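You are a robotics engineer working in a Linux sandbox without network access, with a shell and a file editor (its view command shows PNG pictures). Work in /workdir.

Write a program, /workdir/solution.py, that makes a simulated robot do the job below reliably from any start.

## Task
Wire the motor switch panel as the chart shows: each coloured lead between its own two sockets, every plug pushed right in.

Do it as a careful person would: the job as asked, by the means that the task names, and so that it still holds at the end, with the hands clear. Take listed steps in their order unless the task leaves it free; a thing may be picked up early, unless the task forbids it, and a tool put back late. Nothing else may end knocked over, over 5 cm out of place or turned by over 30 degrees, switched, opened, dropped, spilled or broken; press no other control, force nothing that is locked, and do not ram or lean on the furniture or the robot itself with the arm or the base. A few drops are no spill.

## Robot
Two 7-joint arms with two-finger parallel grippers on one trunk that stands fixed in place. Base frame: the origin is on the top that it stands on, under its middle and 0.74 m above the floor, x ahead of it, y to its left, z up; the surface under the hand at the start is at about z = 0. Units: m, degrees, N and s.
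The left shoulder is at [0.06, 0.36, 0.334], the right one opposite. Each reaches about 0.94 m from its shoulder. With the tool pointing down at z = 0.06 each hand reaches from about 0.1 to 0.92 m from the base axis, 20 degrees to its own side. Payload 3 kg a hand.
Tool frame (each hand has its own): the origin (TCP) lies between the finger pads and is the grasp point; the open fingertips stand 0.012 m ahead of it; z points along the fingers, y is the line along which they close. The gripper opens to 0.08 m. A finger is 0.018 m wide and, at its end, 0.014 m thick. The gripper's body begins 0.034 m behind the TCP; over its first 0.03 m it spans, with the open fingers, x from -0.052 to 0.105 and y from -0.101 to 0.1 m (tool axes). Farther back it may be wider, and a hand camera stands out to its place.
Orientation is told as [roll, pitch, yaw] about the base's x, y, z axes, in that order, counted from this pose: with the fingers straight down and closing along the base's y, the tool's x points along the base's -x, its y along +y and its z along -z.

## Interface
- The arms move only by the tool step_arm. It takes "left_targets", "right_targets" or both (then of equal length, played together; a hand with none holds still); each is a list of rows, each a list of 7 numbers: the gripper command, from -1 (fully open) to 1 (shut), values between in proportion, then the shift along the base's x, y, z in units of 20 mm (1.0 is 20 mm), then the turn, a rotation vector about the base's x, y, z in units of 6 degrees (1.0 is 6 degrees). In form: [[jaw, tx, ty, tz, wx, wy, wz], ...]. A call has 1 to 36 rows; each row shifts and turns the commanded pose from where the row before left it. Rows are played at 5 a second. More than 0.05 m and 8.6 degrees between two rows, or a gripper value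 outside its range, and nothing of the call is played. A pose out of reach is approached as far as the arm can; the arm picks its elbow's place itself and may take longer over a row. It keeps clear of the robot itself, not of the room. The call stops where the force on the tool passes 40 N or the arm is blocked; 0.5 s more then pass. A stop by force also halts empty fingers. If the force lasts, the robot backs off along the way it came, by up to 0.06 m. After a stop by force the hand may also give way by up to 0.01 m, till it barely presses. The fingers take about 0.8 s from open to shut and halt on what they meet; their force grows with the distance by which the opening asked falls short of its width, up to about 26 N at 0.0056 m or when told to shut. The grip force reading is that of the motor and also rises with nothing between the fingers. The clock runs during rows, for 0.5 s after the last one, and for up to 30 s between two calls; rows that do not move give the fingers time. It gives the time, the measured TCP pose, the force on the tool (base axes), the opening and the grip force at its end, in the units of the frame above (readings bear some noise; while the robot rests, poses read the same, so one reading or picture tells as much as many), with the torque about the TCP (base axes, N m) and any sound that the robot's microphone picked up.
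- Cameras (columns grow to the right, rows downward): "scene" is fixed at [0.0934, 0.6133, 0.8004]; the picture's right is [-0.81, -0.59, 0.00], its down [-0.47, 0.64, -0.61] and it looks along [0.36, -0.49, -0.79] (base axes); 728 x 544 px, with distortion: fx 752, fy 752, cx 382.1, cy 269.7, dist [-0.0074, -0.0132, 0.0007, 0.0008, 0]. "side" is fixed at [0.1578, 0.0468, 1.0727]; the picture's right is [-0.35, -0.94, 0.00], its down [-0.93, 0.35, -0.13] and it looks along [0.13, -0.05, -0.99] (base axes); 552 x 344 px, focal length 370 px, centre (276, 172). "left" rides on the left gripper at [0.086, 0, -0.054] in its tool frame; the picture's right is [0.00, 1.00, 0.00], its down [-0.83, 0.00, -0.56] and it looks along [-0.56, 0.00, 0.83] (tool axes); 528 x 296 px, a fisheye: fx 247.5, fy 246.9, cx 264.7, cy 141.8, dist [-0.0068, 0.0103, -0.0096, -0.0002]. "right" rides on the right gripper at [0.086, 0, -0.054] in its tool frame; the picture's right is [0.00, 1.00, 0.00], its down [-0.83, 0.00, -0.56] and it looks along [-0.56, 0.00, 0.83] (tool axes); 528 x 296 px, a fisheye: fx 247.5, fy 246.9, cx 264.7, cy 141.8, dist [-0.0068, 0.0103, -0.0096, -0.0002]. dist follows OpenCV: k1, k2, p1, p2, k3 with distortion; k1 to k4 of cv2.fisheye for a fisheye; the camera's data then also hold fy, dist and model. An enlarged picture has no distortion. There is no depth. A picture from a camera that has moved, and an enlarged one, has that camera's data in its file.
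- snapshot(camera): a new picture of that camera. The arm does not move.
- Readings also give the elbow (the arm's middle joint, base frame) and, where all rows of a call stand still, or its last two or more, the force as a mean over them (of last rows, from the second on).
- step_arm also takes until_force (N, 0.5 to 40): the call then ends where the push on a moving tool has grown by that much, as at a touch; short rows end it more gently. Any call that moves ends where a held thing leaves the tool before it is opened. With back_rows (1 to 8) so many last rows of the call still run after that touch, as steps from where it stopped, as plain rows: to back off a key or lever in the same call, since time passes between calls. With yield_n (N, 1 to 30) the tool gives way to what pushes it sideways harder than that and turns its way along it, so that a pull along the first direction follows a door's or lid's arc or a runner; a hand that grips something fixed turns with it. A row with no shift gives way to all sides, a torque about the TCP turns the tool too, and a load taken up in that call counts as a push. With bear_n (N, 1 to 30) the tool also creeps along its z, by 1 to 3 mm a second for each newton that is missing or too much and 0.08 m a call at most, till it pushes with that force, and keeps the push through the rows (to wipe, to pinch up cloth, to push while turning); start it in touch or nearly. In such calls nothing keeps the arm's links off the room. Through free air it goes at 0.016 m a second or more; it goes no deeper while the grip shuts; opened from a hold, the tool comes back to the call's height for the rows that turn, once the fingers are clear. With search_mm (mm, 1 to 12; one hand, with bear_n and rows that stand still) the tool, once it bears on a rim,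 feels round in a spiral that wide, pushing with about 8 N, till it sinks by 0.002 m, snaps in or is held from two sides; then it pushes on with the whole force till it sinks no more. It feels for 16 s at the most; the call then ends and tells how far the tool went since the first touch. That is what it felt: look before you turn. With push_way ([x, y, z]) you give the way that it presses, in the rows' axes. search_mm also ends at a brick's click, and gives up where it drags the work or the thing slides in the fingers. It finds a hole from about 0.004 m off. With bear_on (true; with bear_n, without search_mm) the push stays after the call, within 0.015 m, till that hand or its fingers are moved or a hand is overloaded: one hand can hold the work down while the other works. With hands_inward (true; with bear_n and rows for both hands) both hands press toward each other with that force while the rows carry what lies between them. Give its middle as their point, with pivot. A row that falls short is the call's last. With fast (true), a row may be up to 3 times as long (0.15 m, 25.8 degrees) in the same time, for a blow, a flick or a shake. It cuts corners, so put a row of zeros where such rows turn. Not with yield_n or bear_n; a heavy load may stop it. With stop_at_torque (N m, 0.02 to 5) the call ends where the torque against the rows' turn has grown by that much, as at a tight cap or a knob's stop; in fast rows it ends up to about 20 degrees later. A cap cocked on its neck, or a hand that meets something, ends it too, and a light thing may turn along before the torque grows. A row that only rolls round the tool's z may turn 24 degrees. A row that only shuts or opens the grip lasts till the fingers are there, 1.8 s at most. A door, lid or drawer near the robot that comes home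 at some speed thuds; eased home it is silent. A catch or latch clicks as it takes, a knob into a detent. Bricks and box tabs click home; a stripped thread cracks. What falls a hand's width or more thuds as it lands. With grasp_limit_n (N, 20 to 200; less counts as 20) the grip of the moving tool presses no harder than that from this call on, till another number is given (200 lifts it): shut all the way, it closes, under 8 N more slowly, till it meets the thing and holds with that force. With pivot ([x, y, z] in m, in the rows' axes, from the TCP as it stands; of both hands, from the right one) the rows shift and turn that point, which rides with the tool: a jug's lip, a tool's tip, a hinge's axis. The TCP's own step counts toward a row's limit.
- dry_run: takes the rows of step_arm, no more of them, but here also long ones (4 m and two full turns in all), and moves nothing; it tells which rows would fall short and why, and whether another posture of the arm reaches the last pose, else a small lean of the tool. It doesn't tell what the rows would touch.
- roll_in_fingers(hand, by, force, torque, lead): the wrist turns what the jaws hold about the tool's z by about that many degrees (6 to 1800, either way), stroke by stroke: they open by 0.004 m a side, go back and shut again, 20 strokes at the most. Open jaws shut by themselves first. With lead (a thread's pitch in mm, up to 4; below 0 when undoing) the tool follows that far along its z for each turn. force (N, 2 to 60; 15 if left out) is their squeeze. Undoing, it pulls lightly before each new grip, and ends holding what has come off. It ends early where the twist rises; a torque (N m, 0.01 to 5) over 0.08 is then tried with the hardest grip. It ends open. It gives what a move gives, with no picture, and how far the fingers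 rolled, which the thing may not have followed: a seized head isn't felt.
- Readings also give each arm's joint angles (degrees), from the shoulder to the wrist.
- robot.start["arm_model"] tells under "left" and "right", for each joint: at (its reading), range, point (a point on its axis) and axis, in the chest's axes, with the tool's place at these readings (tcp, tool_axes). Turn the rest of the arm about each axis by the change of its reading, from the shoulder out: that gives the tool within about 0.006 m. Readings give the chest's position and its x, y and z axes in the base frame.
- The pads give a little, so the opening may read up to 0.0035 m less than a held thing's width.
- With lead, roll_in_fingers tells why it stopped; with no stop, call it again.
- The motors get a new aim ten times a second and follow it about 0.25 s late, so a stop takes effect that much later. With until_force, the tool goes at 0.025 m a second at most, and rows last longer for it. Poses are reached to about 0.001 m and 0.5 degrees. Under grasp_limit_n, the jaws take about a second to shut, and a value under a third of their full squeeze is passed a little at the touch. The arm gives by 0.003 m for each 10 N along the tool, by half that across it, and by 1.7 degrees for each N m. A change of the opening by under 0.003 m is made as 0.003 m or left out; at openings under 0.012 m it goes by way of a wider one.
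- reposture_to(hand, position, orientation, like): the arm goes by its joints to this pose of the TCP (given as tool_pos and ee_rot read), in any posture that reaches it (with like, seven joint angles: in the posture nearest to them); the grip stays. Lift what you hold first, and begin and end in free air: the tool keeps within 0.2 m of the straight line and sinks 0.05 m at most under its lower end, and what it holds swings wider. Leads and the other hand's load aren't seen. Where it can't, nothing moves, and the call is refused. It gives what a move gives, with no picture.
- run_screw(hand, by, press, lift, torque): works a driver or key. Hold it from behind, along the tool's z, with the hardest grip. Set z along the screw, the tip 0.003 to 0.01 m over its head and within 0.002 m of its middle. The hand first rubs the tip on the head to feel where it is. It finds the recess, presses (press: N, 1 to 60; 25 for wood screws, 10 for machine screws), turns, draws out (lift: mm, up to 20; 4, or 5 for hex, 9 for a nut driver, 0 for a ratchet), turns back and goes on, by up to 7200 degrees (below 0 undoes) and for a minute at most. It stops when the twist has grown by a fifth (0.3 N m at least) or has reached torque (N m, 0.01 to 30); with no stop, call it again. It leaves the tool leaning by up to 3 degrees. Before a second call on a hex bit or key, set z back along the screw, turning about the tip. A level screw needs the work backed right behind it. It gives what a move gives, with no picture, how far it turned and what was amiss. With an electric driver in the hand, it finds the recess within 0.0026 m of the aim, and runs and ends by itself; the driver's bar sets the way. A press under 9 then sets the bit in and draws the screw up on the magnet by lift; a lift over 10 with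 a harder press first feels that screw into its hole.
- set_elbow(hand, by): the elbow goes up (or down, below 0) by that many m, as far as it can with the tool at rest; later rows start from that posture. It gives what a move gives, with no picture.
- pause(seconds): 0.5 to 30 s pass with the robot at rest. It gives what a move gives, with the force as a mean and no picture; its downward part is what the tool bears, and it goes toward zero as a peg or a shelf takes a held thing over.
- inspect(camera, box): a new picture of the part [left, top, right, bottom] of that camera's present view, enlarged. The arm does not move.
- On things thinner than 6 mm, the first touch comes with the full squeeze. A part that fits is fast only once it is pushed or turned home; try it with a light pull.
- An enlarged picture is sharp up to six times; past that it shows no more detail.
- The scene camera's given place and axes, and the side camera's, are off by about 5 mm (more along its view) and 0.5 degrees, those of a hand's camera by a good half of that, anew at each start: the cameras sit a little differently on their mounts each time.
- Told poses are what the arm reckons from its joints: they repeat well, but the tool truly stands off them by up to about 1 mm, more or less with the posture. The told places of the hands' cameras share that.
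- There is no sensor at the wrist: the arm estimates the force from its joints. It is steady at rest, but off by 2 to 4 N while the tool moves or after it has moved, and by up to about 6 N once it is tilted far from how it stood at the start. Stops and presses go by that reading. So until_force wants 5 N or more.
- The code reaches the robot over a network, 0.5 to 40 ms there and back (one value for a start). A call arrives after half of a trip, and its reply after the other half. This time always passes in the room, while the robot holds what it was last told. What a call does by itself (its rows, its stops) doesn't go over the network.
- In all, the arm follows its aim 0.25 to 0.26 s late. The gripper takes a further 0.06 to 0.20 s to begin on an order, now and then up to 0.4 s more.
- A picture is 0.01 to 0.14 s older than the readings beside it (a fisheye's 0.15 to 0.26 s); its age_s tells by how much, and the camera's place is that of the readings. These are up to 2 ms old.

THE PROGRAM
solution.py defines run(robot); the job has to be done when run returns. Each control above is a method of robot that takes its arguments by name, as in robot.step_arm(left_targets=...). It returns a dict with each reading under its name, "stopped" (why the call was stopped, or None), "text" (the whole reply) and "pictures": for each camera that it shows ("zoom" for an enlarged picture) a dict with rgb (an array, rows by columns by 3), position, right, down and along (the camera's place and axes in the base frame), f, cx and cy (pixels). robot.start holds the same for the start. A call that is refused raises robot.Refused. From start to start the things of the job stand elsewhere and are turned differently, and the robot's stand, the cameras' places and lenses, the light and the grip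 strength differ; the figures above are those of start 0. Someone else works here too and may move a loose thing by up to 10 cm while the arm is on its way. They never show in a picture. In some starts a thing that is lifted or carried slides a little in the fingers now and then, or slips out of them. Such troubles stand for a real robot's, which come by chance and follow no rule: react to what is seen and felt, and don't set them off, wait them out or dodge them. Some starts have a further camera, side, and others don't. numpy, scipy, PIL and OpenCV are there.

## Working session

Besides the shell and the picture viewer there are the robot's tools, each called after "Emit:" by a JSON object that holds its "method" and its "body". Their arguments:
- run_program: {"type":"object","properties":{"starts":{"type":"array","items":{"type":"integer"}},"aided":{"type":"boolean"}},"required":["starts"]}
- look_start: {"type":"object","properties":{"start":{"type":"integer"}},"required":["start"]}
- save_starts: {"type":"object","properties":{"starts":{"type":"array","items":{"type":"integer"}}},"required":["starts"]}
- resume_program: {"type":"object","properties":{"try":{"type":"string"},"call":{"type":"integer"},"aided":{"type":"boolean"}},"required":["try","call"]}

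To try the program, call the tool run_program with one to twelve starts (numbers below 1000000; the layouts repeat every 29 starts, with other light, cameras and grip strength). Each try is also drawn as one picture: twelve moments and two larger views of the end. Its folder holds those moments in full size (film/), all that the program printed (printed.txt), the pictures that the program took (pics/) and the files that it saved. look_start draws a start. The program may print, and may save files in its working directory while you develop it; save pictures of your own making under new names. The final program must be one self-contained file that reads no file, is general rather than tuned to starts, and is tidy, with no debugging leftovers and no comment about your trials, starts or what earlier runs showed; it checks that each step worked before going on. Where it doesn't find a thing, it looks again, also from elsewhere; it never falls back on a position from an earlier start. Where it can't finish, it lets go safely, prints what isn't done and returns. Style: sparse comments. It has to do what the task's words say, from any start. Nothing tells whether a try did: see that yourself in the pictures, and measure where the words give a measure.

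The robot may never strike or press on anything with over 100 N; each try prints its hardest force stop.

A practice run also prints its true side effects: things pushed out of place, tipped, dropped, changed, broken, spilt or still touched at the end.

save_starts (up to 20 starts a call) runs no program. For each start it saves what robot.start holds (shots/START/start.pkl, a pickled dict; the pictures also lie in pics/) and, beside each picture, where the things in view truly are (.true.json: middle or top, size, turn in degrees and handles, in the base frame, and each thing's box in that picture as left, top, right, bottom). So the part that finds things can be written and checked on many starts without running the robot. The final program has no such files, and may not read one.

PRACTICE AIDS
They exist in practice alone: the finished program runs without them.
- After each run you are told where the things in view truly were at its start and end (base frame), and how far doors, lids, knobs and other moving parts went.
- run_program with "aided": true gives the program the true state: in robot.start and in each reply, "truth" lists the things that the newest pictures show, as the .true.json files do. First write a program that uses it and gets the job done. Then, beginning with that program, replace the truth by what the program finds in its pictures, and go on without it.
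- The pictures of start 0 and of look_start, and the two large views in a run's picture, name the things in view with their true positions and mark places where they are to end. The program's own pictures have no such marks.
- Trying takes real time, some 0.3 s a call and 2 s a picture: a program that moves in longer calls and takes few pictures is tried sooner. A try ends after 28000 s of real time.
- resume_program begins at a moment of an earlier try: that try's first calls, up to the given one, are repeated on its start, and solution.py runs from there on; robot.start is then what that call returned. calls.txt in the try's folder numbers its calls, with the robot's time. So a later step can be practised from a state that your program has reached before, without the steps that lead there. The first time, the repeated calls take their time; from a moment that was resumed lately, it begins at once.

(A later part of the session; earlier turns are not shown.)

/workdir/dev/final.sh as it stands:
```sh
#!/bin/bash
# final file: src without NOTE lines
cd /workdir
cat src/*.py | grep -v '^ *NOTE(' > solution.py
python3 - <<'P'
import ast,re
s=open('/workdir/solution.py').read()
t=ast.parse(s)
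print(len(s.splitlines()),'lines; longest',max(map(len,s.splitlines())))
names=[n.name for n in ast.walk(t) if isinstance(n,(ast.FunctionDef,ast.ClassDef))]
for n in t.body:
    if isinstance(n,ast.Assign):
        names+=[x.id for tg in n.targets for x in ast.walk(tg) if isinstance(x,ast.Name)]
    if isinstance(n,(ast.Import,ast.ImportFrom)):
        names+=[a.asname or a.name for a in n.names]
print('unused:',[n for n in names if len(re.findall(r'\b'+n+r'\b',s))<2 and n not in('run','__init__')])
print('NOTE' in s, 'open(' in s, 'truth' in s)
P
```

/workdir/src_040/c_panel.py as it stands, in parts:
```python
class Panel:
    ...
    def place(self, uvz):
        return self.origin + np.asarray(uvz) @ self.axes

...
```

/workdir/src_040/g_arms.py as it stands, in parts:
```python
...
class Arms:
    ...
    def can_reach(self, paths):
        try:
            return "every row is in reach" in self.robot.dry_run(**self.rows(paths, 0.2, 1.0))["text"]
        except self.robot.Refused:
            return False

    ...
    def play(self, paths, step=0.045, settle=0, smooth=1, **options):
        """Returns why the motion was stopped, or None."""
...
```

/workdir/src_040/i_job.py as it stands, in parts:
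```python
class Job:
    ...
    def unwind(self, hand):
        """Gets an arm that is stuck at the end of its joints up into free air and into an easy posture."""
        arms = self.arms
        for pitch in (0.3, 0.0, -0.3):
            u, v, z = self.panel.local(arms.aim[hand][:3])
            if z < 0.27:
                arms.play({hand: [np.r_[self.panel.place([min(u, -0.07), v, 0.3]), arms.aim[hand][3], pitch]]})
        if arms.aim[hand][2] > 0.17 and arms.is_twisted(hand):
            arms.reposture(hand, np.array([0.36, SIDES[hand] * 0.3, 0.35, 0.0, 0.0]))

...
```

View /workdir/runs/042_start140/film.png

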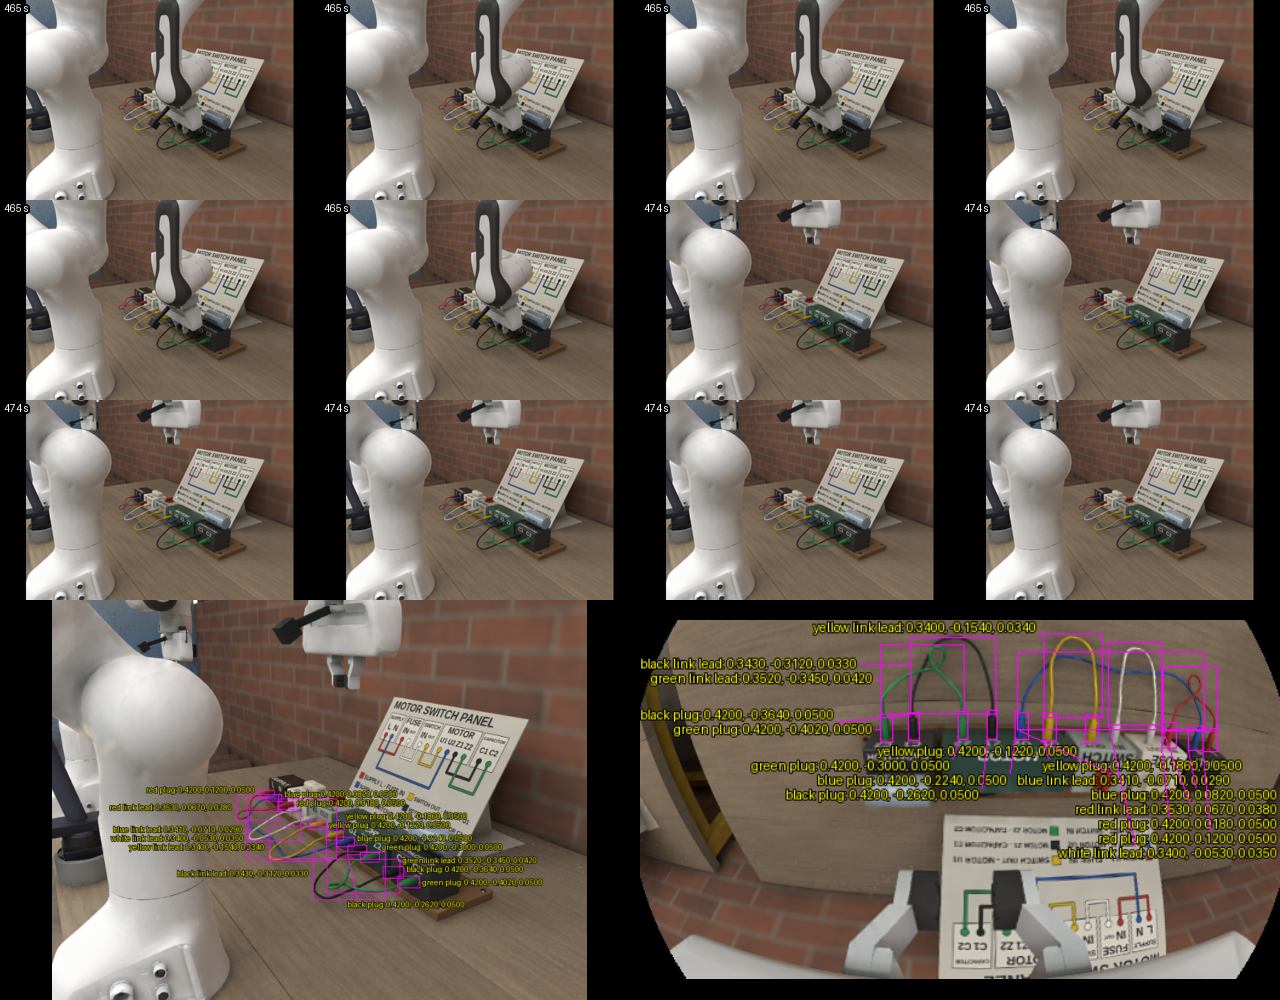

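```bash
cd /workdir && python3 - <<'EOF'
p='src/i_job.py'; s=open(p).read()
old='''            if z < 0.27:
                arms.play({hand: [np.r_[self.panel.place([min(u, -0.07), v, 0.3]), arms.aim[hand][3], pitch]]})
'''
new='''            rises = (arms.aim[hand] + [0, 0, 0.1, *turn] for turn in product((0, 0.4, -0.4), (0, -0.3, 0.3)))
            retreat = np.r_[self.panel.place([min(u, -0.07), v, 0.3]), arms.aim[hand][3], pitch]
            if z < 0.26:
                arms.play({hand: [next((pose for pose in rises if arms.can_reach({hand: [pose]})), retreat)]})
'''
assert old in s
open(p,'w').write(s.replace(old,new))
EOF
bash dev/build.sh dev/h_stuck.py
```

```text
1471 solution.py
```

Emit:
{"method": "resume_program", "body": {"try": "runs/040_start140", "call": 307}}

```text
start 140: the program ran to its end; ended at 482 s after 9 calls; force stops 0; side effects: none; picture: runs/043_start140/film.png
truly, at the start (base frame, m): yellow link lead middle [0.215, 0.132, 0.003]; yellow plug middle [0.3, 0.121, 0.006], turned -113.0 degrees; yellow plug middle [0.282, 0.079, 0.006], turned -113.0 degrees; green link lead middle [0.303, 0.062, 0.003]; green plug middle [0.382, 0.102, 0.006], turned -99.0 degrees; green plug middle [0.375, 0.057, 0.006], turned -99.0 degrees; blue link lead middle [0.24, -0.139, 0.003]; blue plug middle [0.351, -0.041, 0.006], turned -95.0 degrees; blue plug middle [0.332, -0.255, 0.006], turned -95.0 degrees; red link lead middle [0.293, -0.303, 0.003]; red plug middle [0.378, -0.299, 0.006], turned -103.0 degrees; red plug middle [0.368, -0.343, 0.006], turned -103.0 degrees; black link lead middle [0.228, -0.432, 0.003]; black plug middle [0.313, -0.418, 0.006], turned -96.0 degrees; black plug middle [0.308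, -0.464, 0.006], turned -96.0 degrees; white link lead middle [0.342, 0.222, 0.003]
truly, at the end (base frame, m): yellow link lead middle [0.34, -0.154, 0.034]; yellow plug middle [0.42, -0.122, 0.05], turned -90.0 degrees; yellow plug middle [0.42, -0.186, 0.05], turned -90.0 degrees; green link lead middle [0.352, -0.345, 0.042]; green plug middle [0.42, -0.402, 0.05], turned -91.0 degrees; green plug middle [0.42, -0.3, 0.05], turned -90.0 degrees; blue link lead middle [0.341, -0.071, 0.029]; blue plug middle [0.42, 0.082, 0.05], turned -90.0 degrees; blue plug middle [0.42, -0.224, 0.05], turned -90.0 degrees; red link lead middle [0.353, 0.067, 0.038]; red plug middle [0.42, 0.018, 0.05], turned -91.0 degrees; red plug middle [0.42, 0.12, 0.05], turned -90.0 degrees; black link lead middle [0.343, -0.312, 0.033]; black plug middle [0.42, -0.262, 0.05], turned -90.0 degrees; black plug middle [0.42, -0.364, 0.05], turned -90.0 degrees; white link lead middle [0.34, -0.053, 0.035]
[0.4019, -0.2993, 0.0938] [0.0, -15.9, 0.1] [-37.0, 5.7, 31.3, 159.6, -99.5, 1.3, 93.1] 0.0198 [0.3202, 0.6387, 0.3329] [0.1669, -0.387, 0.642]
step_arm 17 [ 58. -12. 106.  -0.  40.  -0.] -> [0.4024, -0.2991, 0.1171] [0.0, -10.3, 0.0] [77.6, 30.9, -81.3, 150.0, -110.8, -32.7, 118.1] | right hand out of reach, approached as far as the arm can: row 2 (row 2: joint 6, 7 at its end (1 is at the shoulder); short by 0.015 m and 4.0 degrees) left joints allow a turn about the tool's z of: [230.0, -210.0] right joints 
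dry_run 1 [  0.   0. 100.   0.   0.   0.] -> None None None | right hand would fall short: row 1 (row 1: joint 6, 7 at its end (1 is at the shoulder); short by 0.096 m and 0.0 degrees; another posture of the arm reaches the last pose)
dry_run 1 [  0.   0. 100.   0. -17.   0.] -> None None None | every row is in reach
step_arm 3 [  0.   0. 100.   0. -17.   0.] -> [0.4023, -0.3004, 0.2171] [-0.1, -27.2, -0.2] [118.4, 34.5, -125.9, 159.9, -108.8, -31.6, 114.0] | right joints allow a turn about the tool's z of: [0.0, -360.0]
dry_run 1 [  0.   0. 100.   0.   0.   0.] -> None None None | right hand would fall short: row 1 (row 1: joint 6, 7 at its end (1 is at the shoulder); short by 0.085 m and 0.0 degrees; another posture of the arm reaches the last pose)
dry_run 1 [  0.   0. 100.   0. -17.   0.] -> None None None | every row is in reach
step_arm 3 [  0.   0. 100.   0. -17.   0.] -> [0.4022, -0.3001, 0.3173] [0.2, -44.4, -0.1] [136.7, 48.5, -149.6, 163.7, -108.3, -32.9, 112.7] | right joints allow a turn about the tool's z of: [0.0, -360.0]
reposture_to None [0.36, -0.3, 0.35] -> [0.3604, -0.2998, 0.3501] [-0.2, 0.0, 0.1] [4.9, -46.3, 5.8, 156.2, 4.2, 70.0, 7.3] | 
step_arm 15 [ 100.  -11. -150.    0.   24.   -0.] -> [0.4595, -0.3112, 0.1995] [0.3, 23.9, -0.1] [2.2, 0.2, 3.7, 136.9, 2.9, 66.7, 4.3] | left joints allow a turn about the tool's z of: [240.0, -100.0] right joints allow a turn about the tool's z of: [110.0, -210.0]
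risen
```

Emit:
{"method": "resume_program", "body": {"try": "runs/040_start147", "call": 334}}

```text
start 147: the program ran to its end; ended at 547 s after 28 calls; force stops 0; side effects: none; picture: runs/044_start147/film.png
truly, at the start (base frame, m): yellow link lead middle [0.229, 0.11, 0.003]; yellow plug middle [0.31, 0.14, 0.006], turned -85.0 degrees; yellow plug middle [0.314, 0.094, 0.006], turned -85.0 degrees; green link lead middle [0.288, 0.048, 0.003]; green plug middle [0.373, 0.061, 0.006], turned -96.0 degrees; green plug middle [0.367, 0.015, 0.006], turned -96.0 degrees; blue link lead middle [0.242, -0.149, 0.003]; blue plug middle [0.331, -0.03, 0.006], turned -83.0 degrees; blue plug middle [0.358, -0.243, 0.006], turned -83.0 degrees; red link lead middle [0.245, -0.327, 0.003]; red plug middle [0.329, -0.31, 0.006], turned -94.0 degrees; red plug middle [0.325, -0.356, 0.006], turned -94.0 degrees; black link lead middle [0.219, -0.408, 0.003]; black plug middle [0.304, -0.393, 0.006], turned -95.0 degrees; black plug middle [0.3, -0.438, 0.006], turned -95.0 degrees; white link lead middle [0.392, 0.273, 0.003]
truly, at the end (base frame, m): yellow link lead middle [0.342, -0.16, 0.032]; yellow plug middle [0.42, -0.122, 0.05], turned -91.0 degrees; yellow plug middle [0.42, -0.186, 0.05], turned -90.0 degrees; green link lead middle [0.327, -0.411, 0.018]; green plug middle [0.42, -0.402, 0.05], turned -90.0 degrees; green plug middle [0.381, -0.477, 0.006], turned -116.0 degrees; blue link lead middle [0.346, -0.071, 0.021]; blue plug middle [0.42, 0.082, 0.05], turned -89.0 degrees; blue plug middle [0.42, -0.224, 0.05], turned -90.0 degrees; red link lead middle [0.352, 0.067, 0.037]; red plug middle [0.42,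 0.018, 0.05], turned -90.0 degrees; red plug middle [0.42, 0.12, 0.05], turned -89.0 degrees; black link lead middle [0.342, -0.312, 0.035]; black plug middle [0.42, -0.262, 0.05], turned -90.0 degrees; black plug middle [0.42, -0.364, 0.05], turned -89.0 degrees; white link lead middle [0.342, -0.056, 0.032]
 shoulder); short by 0.026 m and 4.0 degrees; another posture of the arm reaches the last pose)
dry_run 1 [  0.   0. 100.  -0.  17.  -0.] -> None None None | right hand would fall short: row 1 (row 1: joint 6, 7 at its end (1 is at the shoulder); short by 0.1 m and 18.0 degrees; another posture of the arm reaches the last pose)
dry_run 1 [  0.   0. 100.  -0.  -0.  23.] -> None None None | right hand would fall short: row 1 (row 1: joint 6, 7 at its end (1 is at the shoulder); short by 0.097 m and 22.0 degrees; another posture of the arm reaches the last pose)
dry_run 1 [  0.   0. 100.   3. -17.  23.] -> None None None | right hand would fall short: row 1 (row 1: joint 3, 6 at its end (1 is at the shoulder); short by 0.064 m and 18.0 degrees; another posture of the arm reaches the last pose)
dry_run 1 [  0.   0. 100.  -4.  17.  23.] -> None None None | right hand would fall short: row 1 (row 1: joint 6, 7 at its end (1 is at the shoulder); short by 0.099 m and 28.0 degrees; another posture of the arm reaches the last pose)
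dry_run 1 [  0.   0. 100.  -0.   0. -23.] -> None None None | right hand would fall short: row 1 (row 1: joint 6, 7 at its end (1 is at the shoulder); short by 0.099 m and 22.0 degrees; another posture of the arm reaches the last pose)
dry_run 1 [  0.   0. 100.  -4. -17. -23.] -> None None None | right hand would fall short: row 1 (row 1: joint 6, 7 at its end (1 is at the shoulder); short by 0.085 m and 24.0 degrees; another posture of the arm reaches the last pose)
dry_run 1 [  0.   0. 100.   3.  17. -23.] -> None None None | right hand would fall short: row 1 (row 1: joint 6, 7 at its end (1 is at the shoulder); short by 0.1 m and 28.0 degrees; another posture of the arm reaches the last pose)
step_arm 2 [-43.  -0.  62.  -0.   5.  -0.] -> [0.4018, -0.4023, 0.2393] [0.2, -22.4, 0.3] [112.3, 21.3, -137.3, 150.6, -132.8, -33.0, 117.6] | right hand out of reach, approached as far as the arm can: row 1 (row 1: joint 6, 7 at its end (1 is at the shoulder); short by 0.036 m and 3.0 degrees) right joints allow a turn about the tool's z of: [0.0, -350.0]
reposture_to None [0.36, -0.3, 0.35] -> [0.3601, -0.2998, 0.3504] [0.0, -0.2, -0.1] [4.7, -46.5, 5.8, 156.4, 4.4, 69.9, 7.4] | 
step_arm 8 [ 100.  -11. -150.    0.   24.    0.] -> [0.4603, -0.3107, 0.199] [0.0, 24.1, 0.1] [2.1, 0.5, 3.9, 136.7, 2.6, 66.8, 4.4] | left joints allow a turn about the tool's z of: [240.0, -90.0] right joints allow a turn about the tool's z of: [110.0, -210.0]
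risen
```

```bash
cd /workdir && cp tmp/final_040.py solution.py; for r in runs/043_* runs/044_*; do echo $r; cut -c1-230 $r/printed.txt | head -40; done
```

```text
runs/043_start140
[0.4019, -0.2993, 0.0938] [0.0, -15.9, 0.1] [-37.0, 5.7, 31.3, 159.6, -99.5, 1.3, 93.1] 0.0198 [0.3202, 0.6387, 0.3329] [0.1669, -0.387, 0.642]
step_arm 17 [ 58. -12. 106.  -0.  40.  -0.] -> [0.4024, -0.2991, 0.1171] [0.0, -10.3, 0.0] [77.6, 30.9, -81.3, 150.0, -110.8, -32.7, 118.1] | right hand out of reach, approached as far as the arm can: row 2 (row 2: joint 6, 7 at i
dry_run 1 [  0.   0. 100.   0.   0.   0.] -> None None None | right hand would fall short: row 1 (row 1: joint 6, 7 at its end (1 is at the shoulder); short by 0.096 m and 0.0 degrees; another posture of the arm reaches the last p
dry_run 1 [  0.   0. 100.   0. -17.   0.] -> None None None | every row is in reach
step_arm 3 [  0.   0. 100.   0. -17.   0.] -> [0.4023, -0.3004, 0.2171] [-0.1, -27.2, -0.2] [118.4, 34.5, -125.9, 159.9, -108.8, -31.6, 114.0] | right joints allow a turn about the tool's z of: [0.0, -360.0]
dry_run 1 [  0.   0. 100.   0.   0.   0.] -> None None None | right hand would fall short: row 1 (row 1: joint 6, 7 at its end (1 is at the shoulder); short by 0.085 m and 0.0 degrees; another posture of the arm reaches the last p
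dry_run 1 [  0.   0. 100.   0. -17.   0.] -> None None None | every row is in reach
step_arm 3 [  0.   0. 100.   0. -17.   0.] -> [0.4022, -0.3001, 0.3173] [0.2, -44.4, -0.1] [136.7, 48.5, -149.6, 163.7, -108.3, -32.9, 112.7] | right joints allow a turn about the tool's z of: [0.0, -360.0]
reposture_to None [0.36, -0.3, 0.35] -> [0.3604, -0.2998, 0.3501] [-0.2, 0.0, 0.1] [4.9, -46.3, 5.8, 156.2, 4.2, 70.0, 7.3] | 
step_arm 15 [ 100.  -11. -150.    0.   24.   -0.] -> [0.4595, -0.3112, 0.1995] [0.3, 23.9, -0.1] [2.2, 0.2, 3.7, 136.9, 2.9, 66.7, 4.3] | left joints allow a turn about the tool's z of: [240.0, -100.0] right joints allow a turn ab
risen
runs/044_start147
[0.4079, -0.4014, 0.0966] [-0.2, -16.5, 0.4] [-61.6, 8.3, 36.1, 157.7, -105.0, -2.4, 78.6] 0.0198 [0.3359, 0.421, 0.3177] [0.1561, -0.435, 0.6371]
step_arm 12 [ 52.  90. 103.   0.  41.  -0.] -> [0.4079, -0.402, 0.1333] [-0.1, -7.2, 0.3] [53.1, 23.4, -73.1, 143.1, -129.9, -32.5, 118.9] | right hand out of reach, approached as far as the arm can: row 5 (row 5: joint 6, 7 at it
dry_run None None -> None None None | every row is in reach
step_arm None None -> [0.4079, -0.4017, 0.1334] [-0.1, -7.2, 0.3] [53.1, 23.3, -73.1, 143.1, -130.0, -32.5, 118.9] | left joints allow a turn about the tool's z of: [290.0, -110.0]
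dry_run 1 [  0.   0. 100.   0.   0.   0.] -> None None None | right hand would fall short: row 1 (row 1: joint 6, 7 at its end (1 is at the shoulder); short by 0.097 m and 0.0 degrees; another posture of the arm reaches the last p
dry_run 1 [  0.   0. 100.   0. -17.   0.] -> None None None | every row is in reach
step_arm 3 [  0.   0. 100.   0. -17.   0.] -> [0.4074, -0.4011, 0.2331] [0.4, -24.1, 0.3] [107.4, 22.8, -133.9, 153.1, -123.9, -32.9, 108.1] | right joints allow a turn about the tool's z of: [10.0, -350.0]
dry_run 1 [  0.   0. 100.   0.   0.   0.] -> None None None | right hand would fall short: row 1 (row 1: joint 6, 7 at its end (1 is at the shoulder); short by 0.08 m and 0.0 degrees; another posture of the arm reaches the last po
dry_run 1 [  0.   0. 100.   0. -17.   0.] -> None None None | right hand would fall short: row 1 (row 1: joint 3, 6 at its end (1 is at the shoulder); short by 0.017 m and 3.0 degrees; another posture of the arm reaches the last p
dry_run 1 [  0.   0. 100.  -0.  17.   0.] -> None None None | right hand would fall short: row 1 (row 1: joint 6, 7 at its end (1 is at the shoulder); short by 0.091 m and 16.0 degrees; another posture of the arm reaches the last 
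dry_run 1 [  0.   0. 100.  -0.   0.  23.] -> None None None | right hand would fall short: row 1 (row 1: joint 6, 7 at its end (1 is at the shoulder); short by 0.073 m and 16.0 degrees; another posture of the arm reaches the last 
dry_run 1 [  0.   0. 100.   4. -17.  23.] -> None None None | right hand would fall short: row 1 (row 1: joint 3, 6 at its end (1 is at the shoulder); short by 0.06 m and 17.0 degrees; another posture of the arm reaches the last p
dry_run 1 [  0.   0. 100.  -4.  17.  23.] -> None None None | right hand would fall short: row 1 (row 1: joint 6, 7 at its end (1 is at the shoulder); short by 0.089 m and 25.0 degrees; another posture of the arm reaches the last 
dry_run 1 [  0.   0. 100.   0.  -0. -23.] -> None None None | right hand would fall short: row 1 (row 1: joint 6, 7 at its end (1 is at the shoulder); short by 0.086 m and 19.0 degrees; another posture of the arm reaches the last 
dry_run 1 [  0.   0. 100.  -3. -17. -23.] -> None None None | right hand would fall short: row 1 (row 1: joint 6, 7 at its end (1 is at the shoulder); short by 0.051 m and 14.0 degrees; another posture of the arm reaches the last 
dry_run 1 [  0.   0. 100.   3.  17. -23.] -> None None None | right hand would fall short: row 1 (row 1: joint 6, 7 at its end (1 is at the shoulder); short by 0.093 m and 26.0 degrees; another posture of the arm reaches the last 
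step_arm 4 [-48.   0.  67.  -0.  24.   0.] -> [0.403, -0.4018, 0.238] [0.3, -22.4, 0.3] [112.3, 20.9, -137.0, 150.4, -132.9, -32.7, 117.8] | right hand out of reach, approached as far as the arm can: row 1 (row 1: joint 6, 7 at it
dry_run 1 [  0.   0. 100.  -0.  -0.  -0.] -> None None None | right hand would fall short: row 1 (row 1: joint 6, 7 at its end (1 is at the shoulder); short by 0.098 m and 0.0 degrees; another posture of the arm reaches the last p
dry_run 1 [  0.   0. 100.  -0. -17.  -0.] -> None None None | right hand would fall short: row 1 (row 1: joint 3, 6, 7 at its end (1 is at the shoulder); short by 0.026 m and 4.0 degrees; another posture of the arm reaches the las
dry_run 1 [  0.   0. 100.  -0.  17.  -0.] -> None None None | right hand would fall short: row 1 (row 1: joint 6, 7 at its end (1 is at the shoulder); short by 0.1 m and 18.0 degrees; another posture of the arm reaches the last po
dry_run 1 [  0.   0. 100.  -0.  -0.  23.] -> None None None | right hand would fall short: row 1 (row 1: joint 6, 7 at its end (1 is at the shoulder); short by 0.097 m and 22.0 degrees; another posture of the arm reaches the last 
dry_run 1 [  0.   0. 100.   3. -17.  23.] -> None None None | right hand would fall short: row 1 (row 1: joint 3, 6 at its end (1 is at the shoulder); short by 0.064 m and 18.0 degrees; another posture of the arm reaches the last 
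dry_run 1 [  0.   0. 100.  -4.  17.  23.] -> None None None | right hand would fall short: row 1 (row 1: joint 6, 7 at its end (1 is at the shoulder); short by 0.099 m and 28.0 degrees; another posture of the arm reaches the last 
dry_run 1 [  0.   0. 100.  -0.   0. -23.] -> None None None | right hand would fall short: row 1 (row 1: joint 6, 7 at its end (1 is at the shoulder); short by 0.099 m and 22.0 degrees; another posture of the arm reaches the last 
dry_run 1 [  0.   0. 100.  -4. -17. -23.] -> None None None | right hand would fall short: row 1 (row 1: joint 6, 7 at its end (1 is at the shoulder); short by 0.085 m and 24.0 degrees; another posture of the arm reaches the last 
dry_run 1 [  0.   0. 100.   3.  17. -23.] -> None None None | right hand would fall short: row 1 (row 1: joint 6, 7 at its end (1 is at the shoulder); short by 0.1 m and 28.0 degrees; another posture of the arm reaches the last po
step_arm 2 [-43.  -0.  62.  -0.   5.  -0.] -> [0.4018, -0.4023, 0.2393] [0.2, -22.4, 0.3] [112.3, 21.3, -137.3, 150.6, -132.8, -33.0, 117.6] | right hand out of reach, approached as far as the arm can: row 1 (row 1: joint 6, 7 at 
reposture_to None [0.36, -0.3, 0.35] -> [0.3601, -0.2998, 0.3504] [0.0, -0.2, -0.1] [4.7, -46.5, 5.8, 156.4, 4.4, 69.9, 7.4] | 
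step_arm 8 [ 100.  -11. -150.    0.   24.    0.] -> [0.4603, -0.3107, 0.199] [0.0, 24.1, 0.1] [2.1, 0.5, 3.9, 136.7, 2.6, 66.8, 4.4] | left joints allow a turn about the tool's z of: [240.0, -90.0] right joints allow a turn about 
risen
```

```bash
cd /workdir && bash dev/final.sh && diff tmp/final_040.py solution.py; cp solution.py tmp/final_045.py; rm -rf src_045; cp -r src src_045
```

```text
1414 lines; longest 120
unused: []
False False False
1086,1087c1086,1089
<             if z < 0.27:
<                 arms.play({hand: [np.r_[self.panel.place([min(u, -0.07), v, 0.3]), arms.aim[hand][3], pitch]]})
---
>             rises = (arms.aim[hand] + [0, 0, 0.1, *turn] for turn in product((0, 0.4, -0.4), (0, -0.3, 0.3)))
>             retreat = np.r_[self.panel.place([min(u, -0.07), v, 0.3]), arms.aim[hand][3], pitch]
>             if z < 0.26:
>                 arms.play({hand: [next((pose for pose in rises if arms.can_reach({hand: [pose]})), retreat)]})
```

Emit:
{"method": "run_program", "body": {"starts": [169,170,176,198,199,205,129,130,131,132,133,134]}}

```text
start 169: the program ran to its end; ended at 488 s after 324 calls; force stops 0; side effects: none; picture: runs/045_start169/film.png
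truly, at the start (base frame, m): yellow link lead middle [0.215, 0.132, 0.003]; yellow plug middle [0.3, 0.121, 0.006], turned -113.0 degrees; yellow plug middle [0.282, 0.079, 0.006], turned -113.0 degrees; green link lead middle [0.303, 0.061, 0.003]; green plug middle [0.382, 0.102, 0.006], turned -99.0 degrees; green plug middle [0.375, 0.057, 0.006], turned -99.0 degrees; blue link lead middle [0.239, -0.139, 0.003]; blue plug middle [0.351, -0.041, 0.006], turned -95.0 degrees; blue plug middle [0.332, -0.255, 0.006], turned -95.0 degrees; red link lead middle [0.292, -0.303, 0.003]; red plug middle [0.378, -0.299, 0.006], turned -103.0 degrees; red plug middle [0.368, -0.344, 0.006], turned -103.0 degrees; black link lead middle [0.228, -0.433, 0.003]; black plug middle [0.312, -0.418, 0.006], turned -96.0 degrees; black plug middle [0.308, -0.464, 0.006], turned -96.0 degrees; white link lead middle [0.342, 0.222, 0.003]
truly, at the end (base frame, m): yellow link lead middle [0.34, -0.155, 0.034]; yellow plug middle [0.42, -0.122, 0.05], turned -90.0 degrees; yellow plug middle [0.42, -0.186, 0.05], turned -90.0 degrees; green link lead middle [0.351, -0.346, 0.042]; green plug middle [0.42, -0.402, 0.05], turned -91.0 degrees; green plug middle [0.42, -0.3, 0.05], turned -89.0 degrees; blue link lead middle [0.341, -0.07, 0.028]; blue plug middle [0.42, 0.082, 0.05], turned -90.0 degrees; blue plug middle [0.42, -0.224, 0.05], turned -90.0 degrees; red link lead middle [0.353, 0.067, 0.037]; red plug middle [0.42, 0.018, 0.05], turned -90.0 degrees; red plug middle [0.42, 0.12, 0.05], turned -90.0 degrees; black link lead middle [0.343, -0.312, 0.033]; black plug middle [0.42, -0.262, 0.05], turned -90.0 degrees; black plug middle [0.42, -0.364, 0.05], turned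 -89.0 degrees; white link lead middle [0.34, -0.053, 0.035]
All six leads are wired and every plug is right in.

start 170: the program ran to its end; ended at 598 s after 381 calls; force stops 0; side effects: none; picture: runs/045_start170/film.png
truly, at the start (base frame, m): yellow link lead middle [0.173, 0.109, 0.003]; yellow plug middle [0.258, 0.12, 0.006], turned -98.0 degrees; yellow plug middle [0.251, 0.075, 0.006], turned -98.0 degrees; green link lead middle [0.294, 0.051, 0.003]; green plug middle [0.378, 0.076, 0.006], turned -97.0 degrees; green plug middle [0.373, 0.03, 0.006], turned -97.0 degrees; blue link lead middle [0.233, -0.175, 0.003]; blue plug middle [0.317, -0.053, 0.006], turned -82.0 degrees; blue plug middle [0.35, -0.265, 0.006], turned -81.0 degrees; red link lead middle [0.196, -0.173, 0.006]; red plug middle [0.283, -0.181, 0.006], turned -110.0 degrees; red plug middle [0.262, -0.225, 0.006], turned -110.0 degrees; black link lead middle [0.257, -0.374, 0.003]; black plug middle [0.341, -0.392, 0.006], turned -118.0 degrees; black plug middle [0.32, -0.433, 0.006], turned -118.0 degrees; white link lead middle [0.365, 0.257, 0.003]
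truly, at the end (base frame, m): yellow link lead middle [0.341, -0.156, 0.032]; yellow plug middle [0.42, -0.122, 0.05], turned -90.0 degrees; yellow plug middle [0.42, -0.186, 0.05], turned -90.0 degrees; green link lead middle [0.353, -0.347, 0.035]; green plug middle [0.42, -0.402, 0.05], turned -90.0 degrees; green plug middle [0.42, -0.3, 0.05], turned -89.0 degrees; blue link lead middle [0.342, -0.07, 0.028]; blue plug middle [0.42, 0.082, 0.05], turned -90.0 degrees; blue plug middle [0.42, -0.224, 0.05], turned -90.0 degrees; red link lead middle [0.353, 0.068, 0.036]; red plug middle [0.42, 0.018, 0.05], turned -91.0 degrees; red plug middle [0.42, 0.12, 0.05], turned -90.0 degrees; black link lead middle [0.342, -0.311, 0.034]; black plug middle [0.42, -0.262, 0.05], turned -90.0 degrees; black plug middle [0.42, -0.364, 0.05], turned -89.0 degrees; white link lead middle [0.342, -0.053, 0.03]
All six leads are wired and every plug is right in.

start 176: the program ran to its end; ended at 551 s after 361 calls; force stops 1, the hardest at 40 N; side effects: none; picture: runs/045_start176/film.png
truly, at the start (base frame, m): yellow link lead middle [0.229, 0.11, 0.003]; yellow plug middle [0.31, 0.14, 0.006], turned -85.0 degrees; yellow plug middle [0.314, 0.094, 0.006], turned -85.0 degrees; green link lead middle [0.288, 0.048, 0.003]; green plug middle [0.373, 0.061, 0.006], turned -96.0 degrees; green plug middle [0.367, 0.015, 0.006], turned -96.0 degrees; blue link lead middle [0.243, -0.149, 0.003]; blue plug middle [0.331, -0.029, 0.006], turned -83.0 degrees; blue plug middle [0.358, -0.243, 0.006], turned -83.0 degrees; red link lead middle [0.245, -0.326, 0.003]; red plug middle [0.329, -0.31, 0.006], turned -94.0 degrees; red plug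 middle [0.326, -0.356, 0.006], turned -94.0 degrees; black link lead middle [0.22, -0.408, 0.003]; black plug middle [0.304, -0.393, 0.006], turned -95.0 degrees; black plug middle [0.3, -0.438, 0.006], turned -95.0 degrees; white link lead middle [0.392, 0.274, 0.003]
truly, at the end (base frame, m): yellow link lead middle [0.342, -0.156, 0.032]; yellow plug middle [0.42, -0.122, 0.05], turned -90.0 degrees; yellow plug middle [0.42, -0.186, 0.05], turned -90.0 degrees; green link lead middle [0.353, -0.349, 0.034]; green plug middle [0.42, -0.402, 0.05], turned -90.0 degrees; green plug middle [0.42, -0.3, 0.05], turned -89.0 degrees; blue link lead middle [0.341, -0.07, 0.028]; blue plug middle [0.42, 0.082, 0.05], turned -90.0 degrees; blue plug middle [0.42, -0.224, 0.05], turned -90.0 degrees; red link lead middle [0.353, 0.067, 0.038]; red plug middle [0.42, 0.018, 0.05], turned -90.0 degrees; red plug middle [0.42, 0.12, 0.05], turned -89.0 degrees; black link lead middle [0.343, -0.312, 0.034]; black plug middle [0.42, -0.262, 0.05], turned -90.0 degrees; black plug middle [0.42, -0.364, 0.05], turned -89.0 degrees; white link lead middle [0.341, -0.054, 0.031]
All six leads are wired and every plug is right in.

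start 198: the program ran to its end; ended at 538 s after 352 calls; force stops 0; side effects: none; picture: runs/045_start198/film.png
truly, at the start (base frame, m): yellow link lead middle [0.215, 0.132, 0.003]; yellow plug middle [0.3, 0.121, 0.006], turned -113.0 degrees; yellow plug middle [0.282, 0.079, 0.006], turned -113.0 degrees; green link lead middle [0.303, 0.062, 0.003]; green plug middle [0.382, 0.102, 0.006], turned -99.0 degrees; green plug middle [0.375, 0.057, 0.006], turned -99.0 degrees; blue link lead middle [0.24, -0.139, 0.003]; blue plug middle [0.351, -0.041, 0.006], turned -95.0 degrees; blue plug middle [0.332, -0.255, 0.006], turned -95.0 degrees; red link lead middle [0.293, -0.303, 0.003]; red plug middle [0.378, -0.299, 0.006], turned -103.0 degrees; red plug middle [0.368, -0.343, 0.006], turned -103.0 degrees; black link lead middle [0.228, -0.432, 0.003]; black plug middle [0.313, -0.418, 0.006], turned -96.0 degrees; black plug middle [0.308, -0.464, 0.006], turned -96.0 degrees; white link lead middle [0.342, 0.222, 0.003]
truly, at the end (base frame, m): yellow link lead middle [0.342, -0.156, 0.031]; yellow plug middle [0.42, -0.122, 0.05], turned -90.0 degrees; yellow plug middle [0.42, -0.186, 0.05], turned -90.0 degrees; green link lead middle [0.352, -0.345, 0.04]; green plug middle [0.42, -0.402, 0.05], turned -91.0 degrees; green plug middle [0.42, -0.3, 0.05], turned -89.0 degrees; blue link lead middle [0.342, -0.07, 0.028]; blue plug middle [0.42, 0.082, 0.05], turned -90.0 degrees; blue plug middle [0.42, -0.224, 0.05], turned -90.0 degrees; red link lead middle [0.353, 0.067, 0.037]; red plug middle [0.42, 0.018, 0.05], turned -90.0 degrees; red plug middle [0.42, 0.12, 0.05], turned -90.0 degrees; black link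 lead middle [0.343, -0.311, 0.033]; black plug middle [0.42, -0.262, 0.05], turned -90.0 degrees; black plug middle [0.42, -0.364, 0.05], turned -90.0 degrees; white link lead middle [0.34, -0.053, 0.035]
All six leads are wired and every plug is right in.

start 199: the program ran to its end; ended at 528 s after 351 calls; force stops 0; side effects: none; picture: runs/045_start199/film.png
truly, at the start (base frame, m): yellow link lead middle [0.173, 0.109, 0.003]; yellow plug middle [0.258, 0.12, 0.006], turned -98.0 degrees; yellow plug middle [0.251, 0.075, 0.006], turned -98.0 degrees; green link lead middle [0.294, 0.051, 0.003]; green plug middle [0.378, 0.076, 0.006], turned -97.0 degrees; green plug middle [0.373, 0.03, 0.006], turned -97.0 degrees; blue link lead middle [0.233, -0.175, 0.003]; blue plug middle [0.317, -0.053, 0.006], turned -82.0 degrees; blue plug middle [0.35, -0.265, 0.006], turned -81.0 degrees; red link lead middle [0.196, -0.173, 0.006]; red plug middle [0.283, -0.181, 0.006], turned -110.0 degrees; red plug middle [0.262, -0.225, 0.006], turned -110.0 degrees; black link lead middle [0.257, -0.374, 0.003]; black plug middle [0.341, -0.392, 0.006], turned -118.0 degrees; black plug middle [0.32, -0.433, 0.006], turned -118.0 degrees; white link lead middle [0.365, 0.257, 0.003]
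truly, at the end (base frame, m): yellow link lead middle [0.34, -0.155, 0.035]; yellow plug middle [0.42, -0.122, 0.05], turned -90.0 degrees; yellow plug middle [0.42, -0.186, 0.05], turned -90.0 degrees; green link lead middle [0.352, -0.347, 0.036]; green plug middle [0.42, -0.402, 0.05], turned -91.0 degrees; green plug middle [0.42, -0.3, 0.05], turned -89.0 degrees; blue link lead middle [0.341, -0.07, 0.029]; blue plug middle [0.42, 0.082, 0.05], turned -90.0 degrees; blue plug middle [0.42, -0.224, 0.05], turned -90.0 degrees; red link lead middle [0.354, 0.067, 0.035]; red plug middle [0.42, 0.018, 0.05], turned -91.0 degrees; red plug middle [0.42, 0.12, 0.05], turned -90.0 degrees; black link lead middle [0.342, -0.311, 0.035]; black plug middle [0.42, -0.262, 0.05], turned -90.0 degrees; black plug middle [0.42, -0.364, 0.05], turned -90.0 degrees; white link lead middle [0.341, -0.054, 0.032]
Trying again: the white lead is not between the pads
All six leads are wired and every plug is right in.

start 205: the program ran to its end; ended at 515 s after 339 calls; force stops 0; side effects: none; picture: runs/045_start205/film.png
truly, at the start (base frame, m): yellow link lead middle [0.229, 0.11, 0.003]; yellow plug middle [0.31, 0.14, 0.006], turned -85.0 degrees; yellow plug middle [0.314, 0.094, 0.006], turned -85.0 degrees; green link lead middle [0.288, 0.048, 0.003]; green plug middle [0.373, 0.061, 0.006], turned -96.0 degrees; green plug middle [0.367, 0.015, 0.006], turned -96.0 degrees; blue link lead middle [0.243, -0.149, 0.003]; blue plug middle [0.331, -0.029, 0.006], turned -83.0 degrees; blue plug middle [0.358, -0.243, 0.006], turned -83.0 degrees; red link lead middle [0.245, -0.326, 0.003]; red plug middle [0.329, -0.31, 0.006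], turned -94.0 degrees; red plug middle [0.326, -0.356, 0.006], turned -94.0 degrees; black link lead middle [0.22, -0.408, 0.003]; black plug middle [0.304, -0.393, 0.006], turned -95.0 degrees; black plug middle [0.3, -0.438, 0.006], turned -95.0 degrees; white link lead middle [0.392, 0.274, 0.003]
truly, at the end (base frame, m): yellow link lead middle [0.341, -0.156, 0.032]; yellow plug middle [0.42, -0.122, 0.05], turned -90.0 degrees; yellow plug middle [0.42, -0.186, 0.05], turned -90.0 degrees; green link lead middle [0.353, -0.348, 0.033]; green plug middle [0.42, -0.402, 0.05], turned -90.0 degrees; green plug middle [0.42, -0.3, 0.05], turned -90.0 degrees; blue link lead middle [0.341, -0.07, 0.029]; blue plug middle [0.42, 0.082, 0.05], turned -90.0 degrees; blue plug middle [0.42, -0.224, 0.05], turned -90.0 degrees; red link lead middle [0.353, 0.067, 0.038]; red plug middle [0.42, 0.018, 0.05], turned -91.0 degrees; red plug middle [0.42, 0.12, 0.05], turned -90.0 degrees; black link lead middle [0.342, -0.312, 0.035]; black plug middle [0.42, -0.262, 0.05], turned -90.0 degrees; black plug middle [0.42, -0.364, 0.05], turned -90.0 degrees; white link lead middle [0.341, -0.053, 0.033]
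All six leads are wired and every plug is right in.

start 129: the program ran to its end; ended at 493 s after 331 calls; force stops 0; side effects: none; picture: runs/045_start129/film.png
truly, at the start (base frame, m): yellow link lead middle [0.285, 0.205, 0.003]; yellow plug middle [0.368, 0.226, 0.006], turned -91.0 degrees; yellow plug middle [0.367, 0.18, 0.006], turned -91.0 degrees; green link lead middle [0.27, 0.115, 0.003]; green plug middle [0.35, 0.146, 0.006], turned -84.0 degrees; green plug middle [0.355, 0.101, 0.006], turned -83.0 degrees; blue link lead middle [0.241, -0.056, 0.003]; blue plug middle [0.347, 0.048, 0.006], turned -92.0 degrees; blue plug middle [0.339, -0.167, 0.006], turned -92.0 degrees; red link lead middle [0.255, -0.225, 0.003]; red plug middle [0.337, -0.201, 0.006], turned -90.0 degrees; red plug middle [0.338, -0.247, 0.006], turned -90.0 degrees; black link lead middle [0.227, -0.337, 0.003]; black plug middle [0.311, -0.32, 0.006], turned -94.0 degrees; black plug middle [0.308, -0.366, 0.006], turned -94.0 degrees; white link lead middle [0.399, 0.401, 0.003]
truly, at the end (base frame, m): yellow link lead middle [0.34, -0.055, 0.034]; yellow plug middle [0.42, -0.022, 0.05], turned -90.0 degrees; yellow plug middle [0.42, -0.086, 0.05], turned -90.0 degrees; green link lead middle [0.352, -0.25, 0.036]; green plug middle [0.42, -0.302, 0.05], turned -90.0 degrees; green plug middle [0.42, -0.2, 0.05], turned -89.0 degrees; blue link lead middle [0.342, 0.029, 0.028]; blue plug middle [0.42, 0.182, 0.05], turned -90.0 degrees; blue plug middle [0.42, -0.124, 0.05], turned -90.0 degrees; red link lead middle [0.353, 0.167, 0.038]; red plug middle [0.42, 0.118, 0.05], turned -90.0 degrees; red plug middle [0.42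, 0.22, 0.05], turned -90.0 degrees; black link lead middle [0.342, -0.213, 0.035]; black plug middle [0.42, -0.162, 0.05], turned -90.0 degrees; black plug middle [0.42, -0.264, 0.05], turned -89.0 degrees; white link lead middle [0.34, 0.049, 0.034]
All six leads are wired and every plug is right in.

start 130: the program ran to its end; ended at 478 s after 323 calls; force stops 0; side effects: none; picture: runs/045_start130/film.png
truly, at the start (base frame, m): yellow link lead middle [0.263, 0.288, 0.003]; yellow plug middle [0.348, 0.297, 0.006], turned -99.0 degrees; yellow plug middle [0.341, 0.252, 0.006], turned -99.0 degrees; green link lead middle [0.302, 0.179, 0.003]; green plug middle [0.382, 0.207, 0.006], turned -86.0 degrees; green plug middle [0.386, 0.161, 0.006], turned -86.0 degrees; blue link lead middle [0.237, -0.005, 0.003]; blue plug middle [0.337, 0.105, 0.006], turned -89.0 degrees; blue plug middle [0.342, -0.11, 0.006], turned -89.0 degrees; red link lead middle [0.29, -0.177, 0.003]; red plug middle [0.37, -0.147, 0.006], turned -85.0 degrees; red plug middle [0.374, -0.193, 0.006], turned -85.0 degrees; black link lead middle [0.235, -0.255, 0.003]; black plug middle [0.32, -0.265, 0.006], turned -112.0 degrees; black plug middle [0.303, -0.308, 0.006], turned -112.0 degrees; white link lead middle [0.272, 0.394, 0.003]
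truly, at the end (base frame, m): yellow link lead middle [0.34, -0.004, 0.034]; yellow plug middle [0.42, 0.028, 0.05], turned -90.0 degrees; yellow plug middle [0.42, -0.036, 0.05], turned -90.0 degrees; green link lead middle [0.352, -0.2, 0.036]; green plug middle [0.42, -0.252, 0.05], turned -90.0 degrees; green plug middle [0.42, -0.15, 0.05], turned -89.0 degrees; blue link lead middle [0.342, 0.079, 0.028]; blue plug middle [0.42, 0.232, 0.05], turned -90.0 degrees; blue plug middle [0.42, -0.074, 0.05], turned -91.0 degrees; red link lead middle [0.353, 0.217, 0.037]; red plug middle [0.42, 0.168, 0.05], turned -90.0 degrees; red plug middle [0.42, 0.27, 0.05], turned -90.0 degrees; black link lead middle [0.342, -0.162, 0.035]; black plug middle [0.42, -0.112, 0.05], turned -90.0 degrees; black plug middle [0.42, -0.214, 0.05], turned -90.0 degrees; white link lead middle [0.339, 0.098, 0.037]
All six leads are wired and every plug is right in.

start 131: the program ran to its end; ended at 524 s after 356 calls; force stops 0; side effects: none; picture: runs/045_start131/film.png
truly, at the start (base frame, m): yellow link lead middle [0.295, 0.243, 0.003]; yellow plug middle [0.381, 0.242, 0.006], turned -106.0 degrees; yellow plug middle [0.368, 0.198, 0.006], turned -106.0 degrees; green link lead middle [0.271, 0.123, 0.003]; green plug middle [0.354, 0.142, 0.006], turned -92.0 degrees; green plug middle [0.353, 0.096, 0.006], turned -92.0 degrees; blue link lead middle [0.213, -0.067, 0.003]; blue plug middle [0.312, 0.044, 0.006], turned -88.0 degrees; blue plug middle [0.319, -0.171, 0.006], turned -88.0 degrees; red link lead middle [0.285, -0.217, 0.003]; red plug middle [0.37, -0.211, 0.006], turned -102.0 degrees; red plug middle [0.36, -0.256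, 0.006], turned -102.0 degrees; black link lead middle [0.333, -0.425, 0.003]; black plug middle [0.392, -0.363, 0.006], turned -59.0 degrees; black plug middle [0.416, -0.403, 0.006], turned -59.0 degrees; white link lead middle [0.338, 0.365, 0.003]
truly, at the end (base frame, m): yellow link lead middle [0.341, -0.055, 0.033]; yellow plug middle [0.42, -0.022, 0.05], turned -90.0 degrees; yellow plug middle [0.42, -0.086, 0.05], turned -90.0 degrees; green link lead middle [0.352, -0.25, 0.038]; green plug middle [0.42, -0.302, 0.05], turned -90.0 degrees; green plug middle [0.42, -0.2, 0.05], turned -90.0 degrees; blue link lead middle [0.342, 0.031, 0.028]; blue plug middle [0.42, 0.182, 0.05], turned -90.0 degrees; blue plug middle [0.42, -0.124, 0.05], turned -90.0 degrees; red link lead middle [0.353, 0.167, 0.037]; red plug middle [0.42, 0.118, 0.05], turned -90.0 degrees; red plug middle [0.42, 0.22, 0.05], turned -90.0 degrees; black link lead middle [0.342, -0.213, 0.034]; black plug middle [0.42, -0.162, 0.05], turned -90.0 degrees; black plug middle [0.42, -0.264, 0.05], turned -90.0 degrees; white link lead middle [0.34, 0.047, 0.036]
Trying again: the fingers met something beside the blue lead
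Trying again: the fingers met something beside the yellow lead
Trying again: the fingers met something beside the yellow lead
All six leads are wired and every plug is right in.

start 132: the program ran to its end; ended at 521 s after 344 calls; force stops 0; side effects: none; picture: runs/045_start132/film.png
truly, at the start (base frame, m): yellow link lead middle [0.249, 0.244, 0.003]; yellow plug middle [0.334, 0.248, 0.006], turned -102.0 degrees; yellow plug middle [0.325, 0.204, 0.006], turned -102.0 degrees; green link lead middle [0.249, 0.019, 0.006]; green plug middle [0.335, 0.007, 0.006], turned -110.0 degrees; green plug middle [0.318, -0.025, 0.006], turned -105.0 degrees; blue link lead middle [0.27, -0.051, 0.003]; blue plug middle [0.366, 0.063, 0.006], turned -86.0 degrees; blue plug middle [0.379, -0.152, 0.006], turned -86.0 degrees; red link lead middle [0.287, -0.251, 0.003]; red plug middle [0.361, -0.209, 0.006], turned -76.0 degrees; red plug middle [0.372, -0.253, 0.006], turned -76.0 degrees; black link lead middle [0.224, -0.34, 0.003]; black plug middle [0.304, -0.308, 0.006], turned -83.0 degrees; black plug middle [0.309, -0.353, 0.006], turned -83.0 degrees; white link lead middle [0.375, 0.331, 0.003]
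truly, at the end (base frame, m): yellow link lead middle [0.34, -0.055, 0.033]; yellow plug middle [0.42, -0.022, 0.05], turned -90.0 degrees; yellow plug middle [0.42, -0.086, 0.05], turned -90.0 degrees; green link lead middle [0.353, -0.249, 0.037]; green plug middle [0.42, -0.302, 0.05], turned -90.0 degrees; green plug middle [0.42, -0.2, 0.05], turned -89.0 degrees; blue link lead middle [0.342, 0.03, 0.027]; blue plug middle [0.42, 0.182, 0.05], turned -90.0 degrees; blue plug middle [0.42, -0.124, 0.05], turned -90.0 degrees; red link lead middle [0.353, 0.167, 0.038]; red plug middle [0.42, 0.118, 0.05], turned -90.0 degrees; red plug middle [0.42, 0.22, 0.05], turned -90.0 degrees; black link lead middle [0.343, -0.211, 0.034]; black plug middle [0.42, -0.162, 0.05], turned -90.0 degrees; black plug middle [0.42, -0.264, 0.05], turned -90.0 degrees; white link lead middle [0.34, 0.048, 0.035]
All six leads are wired and every plug is right in.

start 133: the program ran to its end; ended at 523 s after 357 calls; force stops 0; side effects: none; picture: runs/045_start133/film.png
truly, at the start (base frame, m): yellow link lead middle [0.282, 0.225, 0.003]; yellow plug middle [0.368, 0.227, 0.006], turned -104.0 degrees; yellow plug middle [0.357, 0.182, 0.006], turned -104.0 degrees; green link lead middle [0.224, 0.117, 0.003]; green plug middle [0.305, 0.145, 0.006], turned -86.0 degrees; green plug middle [0.308, 0.099, 0.006], turned -86.0 degrees; blue link lead middle [0.235, -0.052, 0.003]; blue plug middle [0.327, 0.065, 0.006], turned -85.0 degrees; blue plug middle [0.347, -0.149, 0.006], turned -85.0 degrees; red link lead middle [0.209, -0.225, 0.003]; red plug middle [0.292, -0.203, 0.006], turned -91.0 degrees; red plug middle [0.291,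 -0.249, 0.006], turned -90.0 degrees; black link lead middle [0.225, -0.326, 0.003]; black plug middle [0.301, -0.288, 0.006], turned -79.0 degrees; black plug middle [0.31, -0.333, 0.006], turned -79.0 degrees; white link lead middle [0.409, 0.305, 0.003]
truly, at the end (base frame, m): yellow link lead middle [0.341, -0.054, 0.033]; yellow plug middle [0.42, -0.022, 0.05], turned -90.0 degrees; yellow plug middle [0.42, -0.086, 0.05], turned -90.0 degrees; green link lead middle [0.352, -0.25, 0.036]; green plug middle [0.42, -0.302, 0.05], turned -90.0 degrees; green plug middle [0.42, -0.2, 0.05], turned -89.0 degrees; blue link lead middle [0.342, 0.03, 0.027]; blue plug middle [0.42, 0.182, 0.05], turned -90.0 degrees; blue plug middle [0.42, -0.124, 0.05], turned -91.0 degrees; red link lead middle [0.353, 0.167, 0.038]; red plug middle [0.42, 0.118, 0.05], turned -91.0 degrees; red plug middle [0.42, 0.22, 0.05], turned -90.0 degrees; black link lead middle [0.342, -0.212, 0.036]; black plug middle [0.42, -0.162, 0.05], turned -90.0 degrees; black plug middle [0.42, -0.264, 0.05], turned -90.0 degrees; white link lead middle [0.342, 0.047, 0.031]
All six leads are wired and every plug is right in.

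start 134: the program ran to its end; ended at 480 s after 325 calls; force stops 0; side effects: none; picture: runs/045_start134/film.png
truly, at the start (base frame, m): yellow link lead middle [0.259, 0.233, 0.003]; yellow plug middle [0.345, 0.237, 0.006], turned -103.0 degrees; yellow plug middle [0.335, 0.192, 0.006], turned -103.0 degrees; green link lead middle [0.197, -0.012, 0.005]; green plug middle [0.275, 0.02, 0.006], turned -82.0 degrees; green plug middle [0.284, -0.025, 0.006], turned -85.0 degrees; blue link lead middle [0.247, 0.021, 0.004]; blue plug middle [0.381, 0.088, 0.006], turned -110.0 degrees; blue plug middle [0.307, -0.113, 0.006], turned -109.0 degrees; red link lead middle [0.287, -0.187, 0.003]; red plug middle [0.371, -0.168, 0.006], turned -93.0 degrees; red plug middle [0.368, -0.214, 0.006], turned -93.0 degrees; black link lead middle [0.23, -0.366, 0.003]; black plug middle [0.291, -0.305, 0.006], turned -61.0 degrees; black plug middle [0.313, -0.345, 0.006], turned -61.0 degrees; white link lead middle [0.309, 0.34, 0.003]
truly, at the end (base frame, m): yellow link lead middle [0.34, -0.054, 0.034]; yellow plug middle [0.42, -0.022, 0.05], turned -90.0 degrees; yellow plug middle [0.42, -0.086, 0.05], turned -90.0 degrees; green link lead middle [0.353, -0.249, 0.036]; green plug middle [0.42, -0.302, 0.05], turned -90.0 degrees; green plug middle [0.42, -0.2, 0.05], turned -90.0 degrees; blue link lead middle [0.342, 0.029, 0.027]; blue plug middle [0.42, 0.182, 0.05], turned -90.0 degrees; blue plug middle [0.42, -0.124, 0.05], turned -90.0 degrees; red link lead middle [0.353, 0.167, 0.038]; red plug middle [0.42, 0.118, 0.05], turned -91.0 degrees; red plug middle [0.42, 0.22, 0.05], turned -90.0 degrees; black link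 lead middle [0.343, -0.212, 0.034]; black plug middle [0.42, -0.162, 0.05], turned -90.0 degrees; black plug middle [0.42, -0.264, 0.05], turned -90.0 degrees; white link lead middle [0.34, 0.048, 0.035]
All six leads are wired and every plug is right in.
```

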